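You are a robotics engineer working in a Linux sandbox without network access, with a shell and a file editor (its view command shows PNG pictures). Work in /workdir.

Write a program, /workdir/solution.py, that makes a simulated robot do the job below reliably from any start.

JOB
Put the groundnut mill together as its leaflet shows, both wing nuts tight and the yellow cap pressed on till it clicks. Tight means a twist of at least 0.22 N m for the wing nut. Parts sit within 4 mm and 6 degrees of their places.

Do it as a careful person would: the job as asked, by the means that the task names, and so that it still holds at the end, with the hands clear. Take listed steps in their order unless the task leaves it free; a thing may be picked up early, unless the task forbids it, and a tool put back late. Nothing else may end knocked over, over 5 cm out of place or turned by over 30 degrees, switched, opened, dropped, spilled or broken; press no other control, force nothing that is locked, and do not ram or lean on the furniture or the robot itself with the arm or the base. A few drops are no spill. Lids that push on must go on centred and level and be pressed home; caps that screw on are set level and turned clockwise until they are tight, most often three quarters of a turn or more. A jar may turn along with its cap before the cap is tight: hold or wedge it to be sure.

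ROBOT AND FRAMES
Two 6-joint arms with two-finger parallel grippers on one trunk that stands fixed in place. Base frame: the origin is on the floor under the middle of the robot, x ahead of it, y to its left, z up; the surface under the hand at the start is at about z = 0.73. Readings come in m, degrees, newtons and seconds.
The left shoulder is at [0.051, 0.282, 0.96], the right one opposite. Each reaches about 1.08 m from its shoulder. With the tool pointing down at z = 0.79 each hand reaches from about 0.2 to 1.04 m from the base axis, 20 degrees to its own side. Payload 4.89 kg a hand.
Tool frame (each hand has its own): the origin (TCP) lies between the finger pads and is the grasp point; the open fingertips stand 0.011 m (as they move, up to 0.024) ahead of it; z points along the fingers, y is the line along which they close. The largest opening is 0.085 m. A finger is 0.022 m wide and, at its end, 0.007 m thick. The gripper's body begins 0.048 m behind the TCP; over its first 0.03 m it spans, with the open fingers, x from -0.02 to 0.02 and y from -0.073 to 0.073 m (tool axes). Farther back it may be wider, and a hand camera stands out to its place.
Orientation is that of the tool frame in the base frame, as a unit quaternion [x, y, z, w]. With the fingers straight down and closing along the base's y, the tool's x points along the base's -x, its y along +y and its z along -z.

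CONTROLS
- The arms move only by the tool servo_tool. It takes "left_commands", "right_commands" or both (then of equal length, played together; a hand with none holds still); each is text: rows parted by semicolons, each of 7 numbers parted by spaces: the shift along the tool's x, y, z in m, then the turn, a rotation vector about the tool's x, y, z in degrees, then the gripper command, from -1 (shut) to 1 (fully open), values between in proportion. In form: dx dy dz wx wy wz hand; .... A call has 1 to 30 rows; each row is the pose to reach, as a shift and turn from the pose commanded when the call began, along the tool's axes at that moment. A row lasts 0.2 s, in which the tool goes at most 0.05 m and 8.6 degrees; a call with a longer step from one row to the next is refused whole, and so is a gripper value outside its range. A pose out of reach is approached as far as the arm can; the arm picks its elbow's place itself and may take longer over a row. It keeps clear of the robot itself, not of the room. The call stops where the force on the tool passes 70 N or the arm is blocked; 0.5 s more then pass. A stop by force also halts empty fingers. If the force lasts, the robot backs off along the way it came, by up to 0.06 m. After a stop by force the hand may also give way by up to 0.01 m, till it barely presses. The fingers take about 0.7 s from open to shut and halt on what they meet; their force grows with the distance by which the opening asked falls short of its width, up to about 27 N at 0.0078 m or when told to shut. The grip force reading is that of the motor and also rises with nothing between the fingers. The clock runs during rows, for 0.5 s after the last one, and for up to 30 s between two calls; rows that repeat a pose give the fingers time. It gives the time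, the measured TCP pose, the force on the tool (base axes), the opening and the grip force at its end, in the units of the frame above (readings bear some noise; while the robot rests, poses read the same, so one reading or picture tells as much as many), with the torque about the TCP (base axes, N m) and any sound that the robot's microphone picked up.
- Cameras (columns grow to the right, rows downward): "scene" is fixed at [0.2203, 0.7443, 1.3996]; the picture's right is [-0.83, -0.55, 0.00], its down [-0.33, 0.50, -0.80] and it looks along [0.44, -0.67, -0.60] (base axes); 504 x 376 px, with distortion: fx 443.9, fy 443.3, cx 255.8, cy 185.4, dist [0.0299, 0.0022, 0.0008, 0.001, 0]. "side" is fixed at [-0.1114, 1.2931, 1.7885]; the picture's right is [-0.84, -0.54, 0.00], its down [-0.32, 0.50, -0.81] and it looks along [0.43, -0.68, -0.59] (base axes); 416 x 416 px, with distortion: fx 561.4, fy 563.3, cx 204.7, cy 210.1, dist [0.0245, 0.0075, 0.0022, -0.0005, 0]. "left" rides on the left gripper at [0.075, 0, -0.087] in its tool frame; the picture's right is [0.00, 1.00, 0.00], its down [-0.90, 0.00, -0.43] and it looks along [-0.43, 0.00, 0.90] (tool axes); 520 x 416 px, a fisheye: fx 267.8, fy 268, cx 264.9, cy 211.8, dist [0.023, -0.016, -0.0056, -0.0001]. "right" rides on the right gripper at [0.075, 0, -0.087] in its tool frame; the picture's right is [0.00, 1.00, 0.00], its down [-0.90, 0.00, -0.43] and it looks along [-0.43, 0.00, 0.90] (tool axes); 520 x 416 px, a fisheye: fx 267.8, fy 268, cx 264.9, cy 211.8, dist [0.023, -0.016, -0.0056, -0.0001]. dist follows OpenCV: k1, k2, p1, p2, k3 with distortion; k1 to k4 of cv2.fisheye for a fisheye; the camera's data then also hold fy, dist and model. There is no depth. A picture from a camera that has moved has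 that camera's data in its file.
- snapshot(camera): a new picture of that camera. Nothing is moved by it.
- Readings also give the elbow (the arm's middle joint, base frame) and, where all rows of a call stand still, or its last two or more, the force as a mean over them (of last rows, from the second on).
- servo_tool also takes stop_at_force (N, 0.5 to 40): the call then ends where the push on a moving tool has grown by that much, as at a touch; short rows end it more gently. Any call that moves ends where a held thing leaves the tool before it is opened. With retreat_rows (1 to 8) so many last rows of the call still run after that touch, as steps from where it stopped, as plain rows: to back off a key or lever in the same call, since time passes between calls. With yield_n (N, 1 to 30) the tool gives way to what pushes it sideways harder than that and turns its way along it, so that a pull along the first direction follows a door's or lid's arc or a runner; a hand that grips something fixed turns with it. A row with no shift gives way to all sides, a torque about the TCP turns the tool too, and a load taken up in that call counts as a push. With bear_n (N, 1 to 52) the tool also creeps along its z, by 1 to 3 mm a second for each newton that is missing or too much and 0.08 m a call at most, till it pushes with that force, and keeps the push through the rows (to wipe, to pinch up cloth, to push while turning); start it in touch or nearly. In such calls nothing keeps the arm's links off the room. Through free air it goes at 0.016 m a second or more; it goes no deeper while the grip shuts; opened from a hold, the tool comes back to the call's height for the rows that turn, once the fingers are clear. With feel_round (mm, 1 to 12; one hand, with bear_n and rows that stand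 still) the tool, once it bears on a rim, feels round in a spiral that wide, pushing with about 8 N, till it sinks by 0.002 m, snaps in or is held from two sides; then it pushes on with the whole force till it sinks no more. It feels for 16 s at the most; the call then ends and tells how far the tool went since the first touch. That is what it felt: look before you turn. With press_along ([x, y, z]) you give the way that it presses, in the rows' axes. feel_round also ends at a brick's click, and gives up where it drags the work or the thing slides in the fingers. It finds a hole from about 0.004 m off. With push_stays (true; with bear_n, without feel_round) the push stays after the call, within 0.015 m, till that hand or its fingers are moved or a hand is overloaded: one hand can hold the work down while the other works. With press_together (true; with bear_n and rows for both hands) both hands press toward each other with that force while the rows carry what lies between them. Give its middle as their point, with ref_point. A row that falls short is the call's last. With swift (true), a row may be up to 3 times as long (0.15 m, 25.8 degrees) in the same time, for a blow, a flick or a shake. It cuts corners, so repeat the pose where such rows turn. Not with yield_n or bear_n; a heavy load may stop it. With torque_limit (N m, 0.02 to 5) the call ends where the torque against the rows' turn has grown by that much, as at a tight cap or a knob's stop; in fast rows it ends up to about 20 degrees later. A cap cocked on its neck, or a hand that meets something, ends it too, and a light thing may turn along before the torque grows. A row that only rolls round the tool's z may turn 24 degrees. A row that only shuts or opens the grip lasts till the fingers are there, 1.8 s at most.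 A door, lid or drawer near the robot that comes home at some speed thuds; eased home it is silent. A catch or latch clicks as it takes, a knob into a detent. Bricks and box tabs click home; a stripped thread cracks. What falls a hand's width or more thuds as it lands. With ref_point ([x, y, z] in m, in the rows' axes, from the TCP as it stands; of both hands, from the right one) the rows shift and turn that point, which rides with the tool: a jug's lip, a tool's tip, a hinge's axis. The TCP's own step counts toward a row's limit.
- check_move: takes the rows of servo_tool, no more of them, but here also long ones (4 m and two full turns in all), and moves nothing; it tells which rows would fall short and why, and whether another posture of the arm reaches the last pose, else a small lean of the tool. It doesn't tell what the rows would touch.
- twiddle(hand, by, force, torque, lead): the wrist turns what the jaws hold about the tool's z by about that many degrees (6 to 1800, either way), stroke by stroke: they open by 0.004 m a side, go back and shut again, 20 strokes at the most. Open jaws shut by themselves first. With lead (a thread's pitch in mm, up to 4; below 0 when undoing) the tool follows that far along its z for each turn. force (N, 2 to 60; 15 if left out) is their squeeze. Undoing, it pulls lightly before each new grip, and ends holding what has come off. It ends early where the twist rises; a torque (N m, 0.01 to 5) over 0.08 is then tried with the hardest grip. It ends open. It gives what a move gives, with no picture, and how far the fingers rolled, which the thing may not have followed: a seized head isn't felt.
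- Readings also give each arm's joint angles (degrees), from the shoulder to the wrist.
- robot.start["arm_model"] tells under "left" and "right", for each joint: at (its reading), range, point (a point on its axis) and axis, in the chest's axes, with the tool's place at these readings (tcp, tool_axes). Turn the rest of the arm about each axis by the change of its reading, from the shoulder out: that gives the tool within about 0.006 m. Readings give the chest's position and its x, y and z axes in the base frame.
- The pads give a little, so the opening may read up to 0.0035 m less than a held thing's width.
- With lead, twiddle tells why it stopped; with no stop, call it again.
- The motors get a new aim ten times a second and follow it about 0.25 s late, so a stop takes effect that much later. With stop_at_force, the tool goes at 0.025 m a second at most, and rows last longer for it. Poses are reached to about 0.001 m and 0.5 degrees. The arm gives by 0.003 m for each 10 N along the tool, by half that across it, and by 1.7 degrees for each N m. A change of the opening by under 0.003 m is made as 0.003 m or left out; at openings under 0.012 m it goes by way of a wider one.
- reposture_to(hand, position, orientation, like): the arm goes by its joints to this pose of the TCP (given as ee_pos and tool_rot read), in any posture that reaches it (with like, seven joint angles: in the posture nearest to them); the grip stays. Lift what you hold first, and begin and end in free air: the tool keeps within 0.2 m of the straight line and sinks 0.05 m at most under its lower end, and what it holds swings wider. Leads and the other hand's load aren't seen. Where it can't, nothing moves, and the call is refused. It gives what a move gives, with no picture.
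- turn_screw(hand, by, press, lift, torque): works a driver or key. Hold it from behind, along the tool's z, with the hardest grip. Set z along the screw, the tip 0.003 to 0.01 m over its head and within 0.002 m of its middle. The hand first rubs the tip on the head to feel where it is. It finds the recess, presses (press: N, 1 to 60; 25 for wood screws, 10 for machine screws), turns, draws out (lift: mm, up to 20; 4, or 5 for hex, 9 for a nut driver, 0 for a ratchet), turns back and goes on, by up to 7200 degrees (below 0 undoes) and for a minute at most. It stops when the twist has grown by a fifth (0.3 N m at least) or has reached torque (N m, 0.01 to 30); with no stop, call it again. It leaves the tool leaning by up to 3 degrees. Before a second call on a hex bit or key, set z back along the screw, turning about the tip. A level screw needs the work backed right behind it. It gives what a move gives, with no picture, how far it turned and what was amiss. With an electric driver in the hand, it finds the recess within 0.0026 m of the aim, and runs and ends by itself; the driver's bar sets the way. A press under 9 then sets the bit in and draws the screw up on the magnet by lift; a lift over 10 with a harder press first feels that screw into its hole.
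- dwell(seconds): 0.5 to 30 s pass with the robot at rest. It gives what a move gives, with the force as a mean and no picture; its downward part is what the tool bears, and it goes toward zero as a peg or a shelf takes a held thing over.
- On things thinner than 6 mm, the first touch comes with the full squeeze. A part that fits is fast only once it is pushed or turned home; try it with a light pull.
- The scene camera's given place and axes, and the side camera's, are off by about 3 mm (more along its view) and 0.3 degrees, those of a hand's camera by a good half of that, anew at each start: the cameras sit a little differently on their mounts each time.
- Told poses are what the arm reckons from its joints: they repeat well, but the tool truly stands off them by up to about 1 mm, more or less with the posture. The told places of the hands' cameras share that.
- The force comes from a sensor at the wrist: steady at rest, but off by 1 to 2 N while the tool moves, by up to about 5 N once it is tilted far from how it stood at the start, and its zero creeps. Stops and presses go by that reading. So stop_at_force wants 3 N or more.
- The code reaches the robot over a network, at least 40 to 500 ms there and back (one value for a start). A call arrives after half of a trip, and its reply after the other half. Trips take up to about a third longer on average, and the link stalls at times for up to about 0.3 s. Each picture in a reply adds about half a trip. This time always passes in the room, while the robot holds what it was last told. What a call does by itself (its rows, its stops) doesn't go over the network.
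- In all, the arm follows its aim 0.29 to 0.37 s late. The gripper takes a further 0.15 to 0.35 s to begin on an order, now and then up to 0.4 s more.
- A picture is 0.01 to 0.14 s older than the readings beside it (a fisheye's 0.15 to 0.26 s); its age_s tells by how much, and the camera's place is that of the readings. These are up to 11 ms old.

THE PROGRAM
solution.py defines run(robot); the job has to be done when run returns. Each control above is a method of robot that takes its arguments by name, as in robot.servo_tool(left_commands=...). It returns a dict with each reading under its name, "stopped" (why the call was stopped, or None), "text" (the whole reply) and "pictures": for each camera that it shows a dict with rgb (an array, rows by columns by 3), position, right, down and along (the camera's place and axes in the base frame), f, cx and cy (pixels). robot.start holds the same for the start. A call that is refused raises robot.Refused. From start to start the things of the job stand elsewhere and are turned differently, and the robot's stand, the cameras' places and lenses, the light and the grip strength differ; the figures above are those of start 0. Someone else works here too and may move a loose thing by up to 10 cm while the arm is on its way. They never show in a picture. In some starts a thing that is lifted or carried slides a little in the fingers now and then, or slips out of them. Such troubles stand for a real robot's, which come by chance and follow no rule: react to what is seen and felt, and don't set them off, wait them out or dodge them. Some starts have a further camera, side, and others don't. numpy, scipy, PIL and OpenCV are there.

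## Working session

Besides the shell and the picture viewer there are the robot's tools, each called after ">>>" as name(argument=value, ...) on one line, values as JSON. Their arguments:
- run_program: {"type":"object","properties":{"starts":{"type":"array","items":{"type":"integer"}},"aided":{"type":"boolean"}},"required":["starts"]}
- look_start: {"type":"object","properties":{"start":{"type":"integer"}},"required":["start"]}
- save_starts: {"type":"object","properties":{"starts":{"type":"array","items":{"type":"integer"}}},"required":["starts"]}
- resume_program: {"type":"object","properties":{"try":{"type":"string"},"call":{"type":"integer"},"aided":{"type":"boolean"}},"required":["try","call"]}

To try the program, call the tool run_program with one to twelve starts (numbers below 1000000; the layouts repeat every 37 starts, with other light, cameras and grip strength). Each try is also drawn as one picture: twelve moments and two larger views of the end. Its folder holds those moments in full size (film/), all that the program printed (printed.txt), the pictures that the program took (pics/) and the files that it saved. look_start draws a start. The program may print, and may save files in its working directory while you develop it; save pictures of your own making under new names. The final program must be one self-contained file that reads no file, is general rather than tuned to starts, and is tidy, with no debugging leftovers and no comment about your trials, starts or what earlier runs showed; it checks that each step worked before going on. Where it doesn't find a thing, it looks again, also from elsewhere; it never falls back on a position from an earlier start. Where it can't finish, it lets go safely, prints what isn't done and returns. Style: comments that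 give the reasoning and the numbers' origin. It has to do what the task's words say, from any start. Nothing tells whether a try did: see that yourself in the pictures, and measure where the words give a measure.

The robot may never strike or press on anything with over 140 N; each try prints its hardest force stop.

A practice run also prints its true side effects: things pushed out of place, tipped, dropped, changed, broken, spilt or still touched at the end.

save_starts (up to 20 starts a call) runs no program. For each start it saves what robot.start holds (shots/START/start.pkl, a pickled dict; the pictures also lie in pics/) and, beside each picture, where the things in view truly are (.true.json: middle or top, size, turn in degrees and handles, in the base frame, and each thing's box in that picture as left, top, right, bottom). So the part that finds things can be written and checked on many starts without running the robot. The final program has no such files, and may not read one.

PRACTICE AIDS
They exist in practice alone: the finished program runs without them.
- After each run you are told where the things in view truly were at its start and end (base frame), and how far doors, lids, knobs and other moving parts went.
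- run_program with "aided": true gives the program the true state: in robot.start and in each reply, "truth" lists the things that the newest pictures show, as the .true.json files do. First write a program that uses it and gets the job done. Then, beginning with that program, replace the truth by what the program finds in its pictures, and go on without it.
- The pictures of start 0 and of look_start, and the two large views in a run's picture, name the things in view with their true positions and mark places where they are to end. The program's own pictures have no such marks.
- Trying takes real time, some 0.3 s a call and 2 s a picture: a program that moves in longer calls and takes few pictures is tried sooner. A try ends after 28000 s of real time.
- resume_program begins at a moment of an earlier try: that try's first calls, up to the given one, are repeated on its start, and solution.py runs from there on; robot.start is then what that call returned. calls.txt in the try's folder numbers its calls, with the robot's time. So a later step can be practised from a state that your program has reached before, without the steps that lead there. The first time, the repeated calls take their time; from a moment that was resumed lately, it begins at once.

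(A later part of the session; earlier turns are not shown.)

```bash
cd /workdir; ls; wc -l src/*.py; ls runs | tail -30
```

```text
build.py
bundle.py
cam.py
col.pkl
dev.py
exp1.py
exp2.py
exp3.py
exp4.py
exp5.py
exp6.py
lg.py
lib0.py
lib1.py
pics
rot.pkl
runs
shots
show.py
solution.py
src
start0
summ.py
t_arm.py
t_cal.py
t_col.py
t_det.py
t_det2.py
t_f.py
t_l.py
t_lay.py
t_m.py
t_mask.py
t_st.py
tools_edit.py
tools_truth.py
v
  230 src/a_shapes.py
   40 src/b_parts.py
   76 src/c_gripper.py
  218 src/d_view.py
  155 src/e_find.py
   34 src/f_stereo.py
  251 src/g_arm.py
  231 src/h_plan.py
  566 src/i_job.py
   87 src/y_debug.py
 1888 total
018_start111
019_start111
020_start111
021_start111
022_start111
023_start1
023_start15
023_start16
023_start18
023_start2
023_start25
023_start29
023_start3
023_start36
023_start5
023_start6
023_start8
024_start39
025_start0
025_start1
025_start15
025_start16
025_start20
025_start25
025_start3
025_start36
025_start4
025_start6
025_start7
025_start8
```

```bash
cd /workdir; cat src/a_shapes.py src/b_parts.py
```

```text
"""Assembles the groundnut mill in the order of its leaflet.

The hand cameras find every part by fitting a solid model of it to the pictures. A planner chooses
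arm, grip and path against those models and a stereo map of everything else on the table. Each part
is lowered by touch and checked in its seat before the next one is fetched; a part that was moved,
dropped or cannot be reached is found again, stood upright or brought nearer.

Lengths are in metres, angles in degrees, poses are 4 x 4 matrices in the base frame.
"""
import collections
import contextlib
import copy
import functools
import itertools

import cv2
import numpy as np
from scipy import ndimage
from scipy.spatial import Delaunay, cKDTree
from scipy.spatial.transform import Rotation

TABLE = 0.730
X, Y, UP = np.eye(3)


class Retry(Exception):
    """A step did not work, but can be tried again after a new look."""


class Slipped(Retry):
    def __init__(self, kind):
        super().__init__(f'the {kind.name} slipped out of the fingers')
        self.kind = kind


class GiveUp(Exception):
    """The job cannot be finished."""


# ------------------------------------------------------------------------------------------ poses

def shift(x=0.0, y=0.0, z=0.0):
    T = np.eye(4)
    T[:3, 3] = x, y, z
    return T


def turn(axis, degrees):
    T = np.eye(4)
    T[:3, :3] = cv2.Rodrigues(np.radians(degrees) * np.asarray(axis, float))[0]
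    return T


def inverse(T):
    out = np.eye(4)
    out[:3, :3] = T[:3, :3].T
    out[:3, 3] = -T[:3, 3] @ T[:3, :3]
    return out


def apply(T, points):
    return np.asarray(points) @ T[:3, :3].T + T[:3, 3]


def nudge(T, step):
    """T shifted by step[:3] and turned about its own origin by step[3:] (radians), in its own axes."""
    return T @ shift(*step[:3]) @ turn(np.degrees(step[3:]), 1)


def heading(vector):
    return np.degrees(np.arctan2(vector[1], vector[0]))


def lean(T):
    """Angle between the pose's z axis and straight up."""
    return np.degrees(np.arccos(np.clip(T[2, 2], -1, 1)))


def wrap(angle, period=360):
    return (angle + period / 2) % period - period / 2


def length(vectors):
    return np.linalg.norm(vectors, axis=-1)


def unit(vectors):
    return vectors / (length(vectors)[..., None] + 1e-12)


# ----------------------------------------------------------------------------------------- solids

def outline(corners, z, spacing):
    """Points along a closed level polygon, with the unit direction of its sides there."""
    points, directions = [], []
    for a, b in zip(corners, np.roll(corners, -1, axis=0)):
        n = max(1, round(length(b - a) / spacing))
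        points.append(a + np.outer((np.arange(n) + 0.5) / n, b - a))
        directions.append(np.tile(unit(b - a), (n, 1)))
    points, directions = np.vstack(points), np.vstack(directions)
    return np.c_[points, np.full(len(points), z)], np.c_[directions, np.zeros(len(points))]


class Box:
    def __init__(self, x, y, z):
        self.low, self.high = np.transpose([x, y, z])

    def distance(self, points):
        """Signed distance, negative inside."""
        q = np.abs(points - (self.low + self.high) / 2) - (self.high - self.low) / 2
        return length(np.maximum(q, 0)) + np.minimum(q.max(-1), 0)

    def rims(self, spacing):
        (x0, y0, z0), (x1, y1, z1) = self.low, self.high
        corners = np.array([[x0, y0], [x1, y0], [x1, y1], [x0, y1]])
        return [outline(corners, z, spacing) for z in (z0, z1)]

    def flanks(self, eye, spacing):
        return []


class Round:
    """A cylinder, cone or tube along z. Radii are one number or (bottom, top); a hexagon's is to its flats."""

    def __init__(self, radius, z, bore=0.0, x=0.0, hexagon=False, hex_bore=False):
        self.radius, self.bore = np.resize(radius, 2), np.resize(bore, 2)
        self.z, self.centre, self.hexagon, self.hex_bore = z, np.array([x, 0.0]), hexagon, hex_bore
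        r = self.radius.max() / (np.cos(np.pi / 6) if hexagon else 1)
        self.low, self.high = np.array([x - r, -r, z[0]]), np.array([x + r, r, z[1]])

    def distance(self, points):
        x, y, z = points[..., 0] - self.centre[0], points[..., 1], points[..., 2]
        round_r = np.hypot(x, y)
        hex_r = np.maximum(abs(x), abs(x) / 2 + abs(y) * np.cos(np.pi / 6)) if self.hexagon or self.hex_bore else 0
        side = (hex_r if self.hexagon else round_r) - np.interp(z, self.z, self.radius)
        if self.bore[0] or self.bore[1]:
            side = np.maximum(side, np.interp(z, self.z, self.bore) - (hex_r if self.hex_bore else round_r))
        end = np.maximum(self.z[0] - z, z - self.z[1])
        return np.hypot(np.maximum(side, 0), np.maximum(end, 0)) + np.minimum(np.maximum(side, end), 0)

    def corners(self, r, hexagon, spacing):
        n = 6 if hexagon else max(12, round(2 * np.pi * r / spacing))
        a = (np.arange(n) + 0.5) * 2 * np.pi / n
        return self.centre + r / np.cos(np.pi / n) * np.c_[np.cos(a), np.sin(a)]

    def rims(self, spacing):
        return [outline(self.corners(r, hexagon, spacing), z, spacing)
                for radii, hexagon in ((self.radius, self.hexagon), (self.bore, self.hex_bore))
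                for r, z in zip(radii, self.z) if r]

    def flanks(self, eye, spacing):
        """The straight lines at which the side turns away from the eye; of a hexagon, its six corners."""
        (r0, r1), (z0, z1) = self.radius, self.z
        if self.hexagon:
            ends = [(c, c) for c in self.corners(r0, True, spacing)]
        else:
            away = eye[:2] - self.centre
            cosine = (r0 + (r1 - r0) * (eye[2] - z0) / (z1 - z0)) / (length(away) + 1e-9)
            angles = np.radians(heading(away)) + np.arccos(cosine) * np.array([-1, 1]) if abs(cosine) < 1 else []
            ends = [self.centre + np.outer((r0, r1), (np.cos(a), np.sin(a))) for a in angles]
        n = max(1, round((z1 - z0) / spacing))
        t = (np.arange(n)[:, None] + 0.5) / n
        lines = [(np.append(a, z0), np.append(b, z1)) for a, b in ends]
        return [(a + t * (b - a), np.tile(unit(b - a), (n, 1))) for a, b in lines]


class Shape:
    """A union of solids."""

    def __init__(self, *solids):
        self.solids = solids
        self.low = np.min([s.low for s in solids], axis=0)
        self.high = np.max([s.high for s in solids], axis=0)

    def distance(self, points):
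        return np.min([s.distance(points) for s in self.solids], axis=0)

    def hides(self, points, eye):
        """Which points the shape screens from the eye; each ray is sampled where it crosses a solid's box."""
        ray = eye - points + 1e-12
        start = 0.0012 / length(ray)
        hidden = np.zeros(len(points), bool)
        for s in self.solids:
            a, b = (s.low - points) / ray, (s.high - points) / ray
            enter, leave = np.maximum(np.minimum(a, b).max(1), start), np.minimum(np.maximum(a, b).min(1), 1)
            k = np.flatnonzero((leave > enter) & ~hidden)
            if len(k):
                t = np.linspace(enter[k], leave[k], 12, axis=1)
                hidden[k] = (s.distance(points[k, None] + t[..., None] * ray[k, None]) < -0.0002).any(1)
        return hidden


def grid(low, high, spacing):
    """The points of a regular grid that is centred in a box, as an array with one axis per coordinate."""
    axes = [(a + b) / 2 + spacing * (np.arange(n) - (n - 1) / 2)
            for a, b in zip(low, high) for n in [int((b - a) / spacing) + 1]]
    return np.stack(np.meshgrid(*axes, indexing='ij'), -1)


class Kind(Shape):
    """One kind of part, standing as it does in the mill with its foot at z = 0.

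    period is the turn about z after which it looks the same (0 if it is round); rests are the ways in
    which it can lie on a table, as an axis and the angle by which it is tipped about it. coloured is
    the piece of it that shows its colour while it stands, where that is not the whole.
    """

    def __init__(self, name, colour, period, solids, rests=(), coloured=None):
        super().__init__(*solids)
        self.name, self.colour, self.period, self.coloured = name, colour, period, coloured or self
        self.rests = [np.eye(4)] + [turn(*rest) for rest in rests]
        self.height = self.high[2]
        self.spacing = np.clip(length(self.high - self.low) / 40, 0.0012, 0.0025)

        # A rim is an edge of the union where just one of four probes round it lies inside.
        points, directions = map(np.vstack, zip(*[rim for s in solids for rim in s.rims(self.spacing)]))
        out = np.cross(directions, UP)
        inside = sum(self.distance(points + 0.0004 * (a * out + b * UP / 2)) < 0 for a in (-1, 1) for b in (-1, 1))
        self.rim_points, self.rim_directions = points[inside == 1], directions[inside == 1]

        # The skin stands for the part among obstacles: its rims, and a point per 4 mm cell of its faces.
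        points = grid(self.low, self.high, 0.0015).reshape(-1, 3)
        points = points[abs(self.distance(points) + 0.0007) < 0.0008]
        self.skin = np.vstack([self.rim_points, points[np.unique(points // 0.004, axis=0, return_index=True)[1]]])

    def edges(self, eye):
        """Points and directions of the edges that an eye (in the part's frame) may see."""
        flanks = [f for s in self.solids for f in s.flanks(eye, self.spacing)]
        points, directions = map(np.vstack, zip((self.rim_points, self.rim_directions), *flanks))
        return points, directions


# ------------------------------------------------------------------------------------------ parts
# Sizes were measured on the parts, with the hand cameras and the fingers' opening.

POSTS = (-0.068, 0.068)
ON_SIDE, UPSIDE_DOWN = (Y, 90), (Y, 180)


def bar(hub, bore, arm):
    """The plate and the bridge: a ring with two arms that end in eyes for the posts."""
    z = (0.0003, 0.0114)
    return [Round(hub, z, bore), Box((bore + 0.002, 0.060), (-arm, arm), z), Box((-0.060, -bore - 0.002), (-arm, arm), z),
            *[Round(0.0128, z, 0.0044, x) for x in POSTS]]


BASE = Kind('base', 'red', 180, [Box((-0.0873, 0.0873), (-0.0573, 0.0573), (0, 0.0122)), Round(0.0203, (0.0122, 0.043), 0.011),
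                                 *[Round(0.0035, (0.0122, 0.1864), x=x) for x in POSTS]],
            coloured=Box((-0.0875, 0.0875), (-0.0575, 0.0575), (0.006, 0.014)))
PAN = Kind('pan', 'steel', 0, [Round((0.0494, 0.050), (0, 0.0337), 0.0466), Round(0.048, (0, 0.003), 0.021),
                               Round(0.0235, (0, 0.0262), 0.0209)], [UPSIDE_DOWN], Round(0.050, (0.028, 0.035)))
BUSH = Kind('bush', 'yellow', 0, [Round(0.010, (0, 0.0343), 0.0063), Round((0.0153, 0.0159), (0.026, 0.0354), 0.0076)],
            [(Y, 77), UPSIDE_DOWN])
SPINDLE = Kind('spindle', 'steel', 60, [Round(0.0058, (0, 0.034)), Round(0.0128, (0.0345, 0.040)),
                                        Round(0.0066, (0.040, 0.173), hexagon=True), Round(0.0046, (0.173, 0.191), hexagon=True),
                                        Round(0.0029, (0.191, 0.2008))], [(Y, 93)], Round(0.013, (0.038, 0.043)))
BURR = Kind('burr', 'dark', 60, [Round(0.029, (0.0003, 0.0147), 0.0067, hex_bore=True)])
WORM = Kind('worm', 'steel', 60, [Round((0.0115, 0.0105), (0.001, 0.0395), 0.0067, hex_bore=True)], [ON_SIDE])
SPACER = Kind('spacer', 'dark', 0, [Round(0.0087, (0, 0.0638), 0.0044)], [ON_SIDE, (Y, 70)])
PLATE = Kind('plate', 'red', 180, bar(0.0357, 0.018, 0.0098))
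HOPPER = Kind('hopper', 'steel', 0, [Round(0.0152, (0, 0.009), 0.014), Round((0.0152, 0.044), (0.009, 0.047), (0.014, 0.0412)),
                                     Round(0.0441, (0.047, 0.0598), 0.0412)], [(Y, 59), UPSIDE_DOWN], Round(0.0445, (0.050, 0.061)))
BRIDGE = Kind('bridge', 'blue', 180, bar(0.0158, 0.0083, 0.0089))
NUT = Kind('wing nut', 'yellow', 180, [Round(0.0085, (0, 0.0098), 0.004), Box((-0.0194, -0.010), (-0.0019, 0.0019), (0.007, 0.0173)),
                                       Box((0.010, 0.0194), (-0.0019, 0.0019), (0.007, 0.0173))], [(X, 125), UPSIDE_DOWN])
CRANK = Kind('crank', 'dark', 360, [Round(0.013, (0, 0.0164), 0.0046, hex_bore=True), Box((0.010, 0.096), (-0.0076, 0.0076), (0, 0.0063)),
                                    Round(0.011, (0.0063, 0.058), x=0.0855)], [(X, 92), (X, -92)],
             Shape(Round(0.013, (0, 0.016)), Box((0, 0.075), (-0.007, 0.007), (0, 0.006))))
CAP = Kind('cap', 'yellow', 0, [Round(0.0109, (0, 0.012), 0.003), Round(0.0109, (0.012, 0.0172))], [ON_SIDE, UPSIDE_DOWN])
HOLDER = Kind('holder', None, 90, [Box((-0.06, 0.06), (-0.06, 0.06), (0, 0.012)), Round(0.012, (0.012, 0.045), 0.008)])
```

```bash
cd /workdir; cat src/c_gripper.py src/d_view.py
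```

```text
# ---------------------------------------------------------------------------------------- gripper

OPEN = 0.085
PALM = 0.048  # from the TCP back to the gripper's body
PAD = 0.011  # half a finger's width
CAMERA = Box((-0.056, 0.098), (-0.017, 0.017), (-0.116, -0.08))  # with its bracket
DOWN = turn(Y, 180)


def fingertip(opening):
    """How far the tips stand ahead of the TCP: they swing on 57.5 mm links, from 11 mm open to 24 mm shut."""
    return np.sqrt(0.0575 ** 2 - (opening / 2 - 0.0057) ** 2) - 0.0333


class Link:
    """A finger link: a flat bar with round ends between two (y, z) points."""

    def __init__(self, a, b, radius, half_width):
        self.a, self.b, self.radius, self.half_width = np.array(a), np.array(b), radius, half_width
        self.low = np.r_[-half_width, np.minimum(a, b) - radius]
        self.high = np.r_[half_width, np.maximum(a, b) + radius]

    def distance(self, points):
        p, along = points[..., 1:] - self.a, self.b - self.a
        side = length(p - np.clip(p @ along / (along @ along), 0, 1)[..., None] * along) - self.radius
        end = abs(points[..., 0]) - self.half_width
        return np.hypot(np.maximum(side, 0), np.maximum(end, 0)) + np.minimum(np.maximum(side, end), 0)


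def gripper(opening):
    """The hand in the tool frame, without its camera; sizes from the task's text and the hand's own pictures."""
    tip, face = fingertip(opening), opening / 2
    swing = np.arcsin(0.0368 / 0.0575) - np.arcsin((face - 0.0057) / 0.0575)
    knuckle = np.array([face + 0.0078, tip - 0.048])
    back = knuckle + (0.018, -0.0035)
    elbow = np.array([0.0306, -0.0837]) + 0.0318 * np.array([np.cos(swing - 0.13), np.sin(swing - 0.13)])
    solids = [Box((-0.02, 0.02), (-0.03, 0.03), (-0.1, -PALM)), Round(0.038, (-0.15, -0.078))]
    for side in (-1, 1):
        m = np.array([side, 1])
        solids += [Box((-0.011, 0.011), sorted(side * np.array([face, face + 0.007])), (tip - 0.0375, tip)),
                   Link(m * (face + 0.007, tip - 0.012), m * knuckle, 0.005, 0.007),
                   Link(m * knuckle, m * back, 0.006, 0.008),
                   Link(m * (0.0135, -0.0772), m * knuckle, 0.006, 0.02),
                   Link(m * elbow, m * back, 0.006, 0.014),
                   Link(m * (0.0306, -0.0837), m * elbow, 0.007, 0.014)]
    return Shape(*solids)


@functools.cache
def hand_points(opening):
    """Points about 5 mm apart on the hand and its camera, in the tool frame."""
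    points = []
    for solid in (*gripper(opening).solids, CAMERA):
        axes = [np.linspace(a, b, 2 + int((b - a) / 0.005)) for a, b in zip(solid.low, solid.high)]
        block = np.stack(np.meshgrid(*axes), -1).reshape(-1, 3)
        points.append(block[abs(solid.distance(block) + 0.0015) < 0.0025])
    return np.vstack(points)


class FingerEdges:
    """The edges of the wide open fingers that the hand's own camera shows, in the tool frame."""
    ENDS = np.array([[(0.0113, 0.0491, -0.0235), (0.0113, 0.0491, 0.0065)], [(0.0113, 0.0440, -0.0235), (0.0113, 0.0440, 0.0065)],
                     [(0.0108, 0.0440, 0.0079), (0.0108, 0.0490, 0.0079)], [(0.0113, 0.0450, -0.0269), (0.0113, 0.0490, -0.0269)],
                     [(0.0063, 0.0425, 0.0105), (-0.0057, 0.0425, 0.0105)], [(-0.0107, 0.0426, 0.0035), (-0.0107, 0.0426, -0.0175)]])

    def edges(self, eye):
        ends = np.vstack([self.ENDS, self.ENDS * (1, -1, 1)])
        return np.vstack([np.linspace(a, b, 10) for a, b in ends]), np.repeat(unit(ends[:, 1] - ends[:, 0]), 10, axis=0)

    def hides(self, points, eye):
        return np.zeros(len(points), bool)


FINGER_EDGES = FingerEdges()


# --------------------------------------------------------------------------------------- pictures

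class Part:
    """A shape at a pose."""

    def __init__(self, kind, pose):
        self.kind, self.pose = kind, pose
        self.studied = False  # seen from close by

    @property
    def middle(self):
        return apply(self.pose, (self.kind.low + self.kind.high) / 2)

    @property
    def skin(self):
        return apply(self.pose, self.kind.skin)

    def distance(self, points):
        return self.kind.distance(apply(inverse(self.pose), points))

    def hides(self, points, eye):
        back = inverse(self.pose)
        return self.kind.hides(apply(back, points), apply(back, eye))


def camera_pose(picture):
    T = shift(*picture['position'])
    u, _, v = np.linalg.svd(np.column_stack([picture[k] for k in ('right', 'down', 'along')]))
    T[:3, :3] = u @ v
    return T


def sample(image, pixels):
    """The image's values at pixels (an array of rows by columns by 2); 0 outside it."""
    return cv2.remap(image, pixels.astype(np.float32), None, cv2.INTER_LINEAR)


COLOURS = ('red', 'blue', 'yellow', 'dark', 'steel')


class View:
    """A picture from a hand camera."""

    def __init__(self, picture, arm):
        self.arm = arm
        self.focal, self.centre = np.array([picture['f'], picture['fy']]), np.array([picture['cx'], picture['cy']])
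        self.bend = np.r_[picture['dist'][3::-1], 1]
        self.hand = Part(gripper(arm.opening), arm.pose)
        self.rgb = cv2.GaussianBlur(picture['rgb'].astype(np.float32), (0, 0), 0.6)

    @property
    def pose(self):
        """Taken from the tool's reading, not the picture's own: then what that reading is off by cancels in a grip."""
        return self.hand.pose @ self.arm.mount

    @property
    def eye(self):
        return self.pose[:3, 3]

    def project(self, points):
        p = apply(inverse(self.pose), points)
        r = length(p[..., :2]) + 1e-12
        angle = np.minimum(np.arctan2(r, p[..., 2]), 1.4)
        return self.centre + self.focal * p[..., :2] * (angle * np.polyval(self.bend, angle ** 2) / r)[..., None]

    def shows(self, pixels):
        """The fisheye's picture is a circle of about 1.04 rad, cut by the sensor's sides."""
        size = np.array(self.rgb.shape[1::-1])
        return (length((pixels - self.centre) / self.focal) < 1.0) & np.all((pixels > 4) & (pixels < size - 5), axis=-1)

    def unscreened(self):
        """1 at the pixels that show the room, 0 at the fingers and outside the lens's circle."""
        rows, columns = self.rgb.shape[:2]
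        pixels = np.stack(np.meshgrid(np.arange(2, columns, 4), np.arange(2, rows, 4)), -1)
        angles = (pixels - self.centre) / self.focal
        rays = np.dstack([angles * np.sinc(length(angles) / np.pi)[..., None], np.cos(length(angles))])
        screened = self.hand.hides(apply(self.pose, 0.25 * rays.reshape(-1, 3)), self.eye).reshape(rays.shape[:2])
        free = ndimage.binary_erosion(~screened, iterations=2, border_value=1) & self.shows(pixels)
        return cv2.resize(free.astype(np.float32), (columns, rows), interpolation=cv2.INTER_NEAREST)

    def colours(self):
        """How well each pixel matches each of COLOURS (0 to 1), and last whether it shows the room.

        Light and colour cast change, so colours are taken relative to the table's wood in the same picture.
        """
        table = self.project(grid((0.58, -0.1, TABLE), (0.92, 0.45, TABLE), 0.006)[:, :, 0])
        seen = sample(self.unscreened, table) > 0.5
        if seen.sum() > 300:
            self.arm.wood = np.median(sample(self.rgb, table)[seen], axis=0)
        r, g, b = np.moveaxis(np.log((self.rgb + 8) / (self.arm.wood + 8)), -1, 0)
        light, cool = (r + g + b) / 3, b - r

        def ramp(value, zero, one):
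            return np.clip((value - zero) / (one - zero), 0, 1)

        # Each ramp spans the gap between the wood, with its shadows, and the parts of that colour.
        blue = ramp(cool, 0.7, 1.0)
        match = {'red': ramp(r - g, 0.2, 0.4), 'blue': blue,
                 'yellow': ramp(g - b - np.maximum(r - g, 0) / 2, 0.12, 0.3),
                 'dark': ramp(cool - 0.6 * light, 0.25, 0.5) * ramp(light, 0.15, -0.1) * (1 - blue),
                 'steel': ramp(cool, 0.12, 0.28) * ramp(light, -0.7, -0.4) * (1 - blue)}
        return np.dstack([match[c] for c in COLOURS] + [np.ones_like(r)]).astype(np.float32) * self.unscreened[..., None]


STEP = 0.5  # px between the samples across an edge
CLEAR_EDGE = 8.0  # grey levels per px: well over wood grain and noise, well under a part's outline
SEEN = 0.22  # least share of a part's edges that the pictures show where the part really is


class Edges:
    """A part's visible edges in some views, with how sharply each picture changes across them."""

    def __init__(self, part, views, others=(), reach=3.0):
        self.offsets = np.arange(-reach, reach + STEP / 2, STEP)
        found = [self.read(part, view, others) for view in views]
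        self.view_of = np.repeat(np.arange(len(views)), [len(f[0]) for f in found])
        self.points, self.slopes, self.profiles = map(np.vstack, zip(*found))

    def read(self, part, view, others):
        eye = apply(inverse(part.pose), view.eye)
        local, directions = part.kind.edges(eye)
        points, directions = apply(part.pose, local), directions @ part.pose[:3, :3].T
        pixels = view.project(points)
        along = view.project(points + 1e-4 * directions) - pixels
        k = np.flatnonzero(view.shows(pixels) & (length(along) * length(points - view.eye) > 1e-4 * 0.3 * view.focal[0]))
        for screen in (view.hand, part, *others):
            k = k[~screen.hides(points[k], view.eye)]
        if not len(k):
            return np.empty((0, 3)), np.empty((0, 3)), np.empty((0, len(self.offsets)))
        points, pixels, along = points[k], pixels[k], unit(along[k])
        across = along[:, ::-1] * (1, -1)
        slopes = np.stack([((view.project(points + 1e-4 * e) - pixels) * across).sum(1) / 1e-4 for e in np.eye(3)], 1)
        line = pixels[:, None] + self.offsets[:, None] * across[:, None]

        def change(way):
            return length(sample(view.rgb, line + 0.7 * way[:, None]) - sample(view.rgb, line - 0.7 * way[:, None])) / 2.4

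        # An edge that runs another way than the model's changes the picture along the model's edge, too.
        return points, slopes, np.maximum(change(across) - 0.7 * change(along), 0)

    def motion(self, frame):
        """px that each edge moves across itself per metre and radian of a step in the given frame."""
        axes = frame[:3, :3]
        return np.hstack([self.slopes @ axes, np.cross(self.points - frame[:3, 3], self.slopes) @ axes])

    def peaks(self):
        """For each edge the offset (px) of the nearest sharp change in the picture, and its weight (0 to 1)."""
        p = self.profiles
        before, at, after = p[:, :-2], p[:, 1:-1], p[:, 2:]
        weight = at ** 2 / (at ** 2 + CLEAR_EDGE ** 2) * ((at > before) & (at >= after))
        k = np.argmax(weight * np.exp(-self.offsets[1:-1] ** 2 / 4), axis=1)
        before, at, after, weight = (a[np.arange(len(k)), k] for a in (before, at, after, weight))
        return self.offsets[1:-1][k] + STEP * (after - before) / np.maximum(4 * at - 2 * before - 2 * after, 1e-6) * (weight > 0), weight

    def support(self):
        """The share of the edges that the pictures show where the model has them."""
        offset, weight = self.peaks()
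        return (weight * np.exp(-offset ** 2 / 2)).sum() / (len(weight) + 8)


def solve(motion, offset, weight):
    """Robust least squares for a step, in units of its expected size."""
    step = np.zeros(motion.shape[1])
    for tolerance in (2.0, 1.2, 0.8, 0.6):
        w = weight / (1 + ((motion @ step - offset) / tolerance) ** 2) ** 2
        step = np.linalg.solve(motion.T @ (w[:, None] * motion) + np.eye(len(step)), motion.T @ (w * offset))
    return step


def search(edges, motion):
    """The step that puts most edges on sharp changes: random steps, drawn ever closer round the best."""
    random = np.random.default_rng(0)
    every = slice(None, None, 1 + len(motion) // 500)
    motion, profiles = motion[every], edges.profiles[every]
    profiles = profiles ** 2 / (profiles ** 2 + (1.5 * CLEAR_EDGE) ** 2)
    mean, spread = np.zeros(motion.shape[1]), np.eye(motion.shape[1])
    for blur in (1.5, 1.0, 0.6, 0.4):
        smooth = ndimage.gaussian_filter1d(profiles, blur / STEP, axis=1)
        steps = np.vstack([mean, random.multivariate_normal(mean, spread, 700)])
        k = np.clip(np.rint((steps @ motion.T - edges.offsets[0]) / STEP).astype(int), 0, len(edges.offsets) - 1)
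        merit = smooth[np.arange(len(motion)), k].mean(1) - 0.002 * (steps ** 2).sum(1)
        best = steps[np.argsort(-merit)[:40]]
        mean, spread = best[:5].mean(0), np.cov(best.T) + 1e-4 * np.eye(len(mean))
    return mean


def fit(part, views, play, others=(), frame=None, wide=True):
    """Moves the part to where the views show its edges, and returns their support.

    play is the expected size of the shifts along, and the turns about, the axes of frame
    (level axes at the part's middle, if none is given).
    """
    frame = shift(*part.middle) if frame is None else frame
    play = np.r_[play[:3], np.radians(play[3:])]
    free = np.flatnonzero(play)
    for stage in ('search', 'refine', 'refine')[not wide:]:
        edges = Edges(part, views, others, 12.0 if stage == 'search' else 3.0)
        if len(edges.points) < 12:
            return 0.0
        motion = (edges.motion(frame) * play)[:, free]
        step = np.zeros(6)
        step[free] = search(edges, motion) if stage == 'search' else solve(motion, *edges.peaks())
        moved = nudge(frame, step * play)
        part.pose, frame = moved @ inverse(frame) @ part.pose, moved
    return Edges(part, views, others).support()


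def calibrate(views):
    """Corrects an arm's camera mount by where it sees its own open fingers, which are alike in all the views."""
    view = copy.copy(views[0])
    view.rgb, view.hand = np.median([v.rgb for v in views], axis=0), Part(FINGER_EDGES, view.hand.pose)
    fingers = Part(FINGER_EDGES, view.hand.pose)
    if fit(fingers, [view], (0.002, 0.002, 0.002, 0, 0, 0), frame=view.pose) > SEEN:
        view.arm.mount = inverse(fingers.pose) @ view.pose
```

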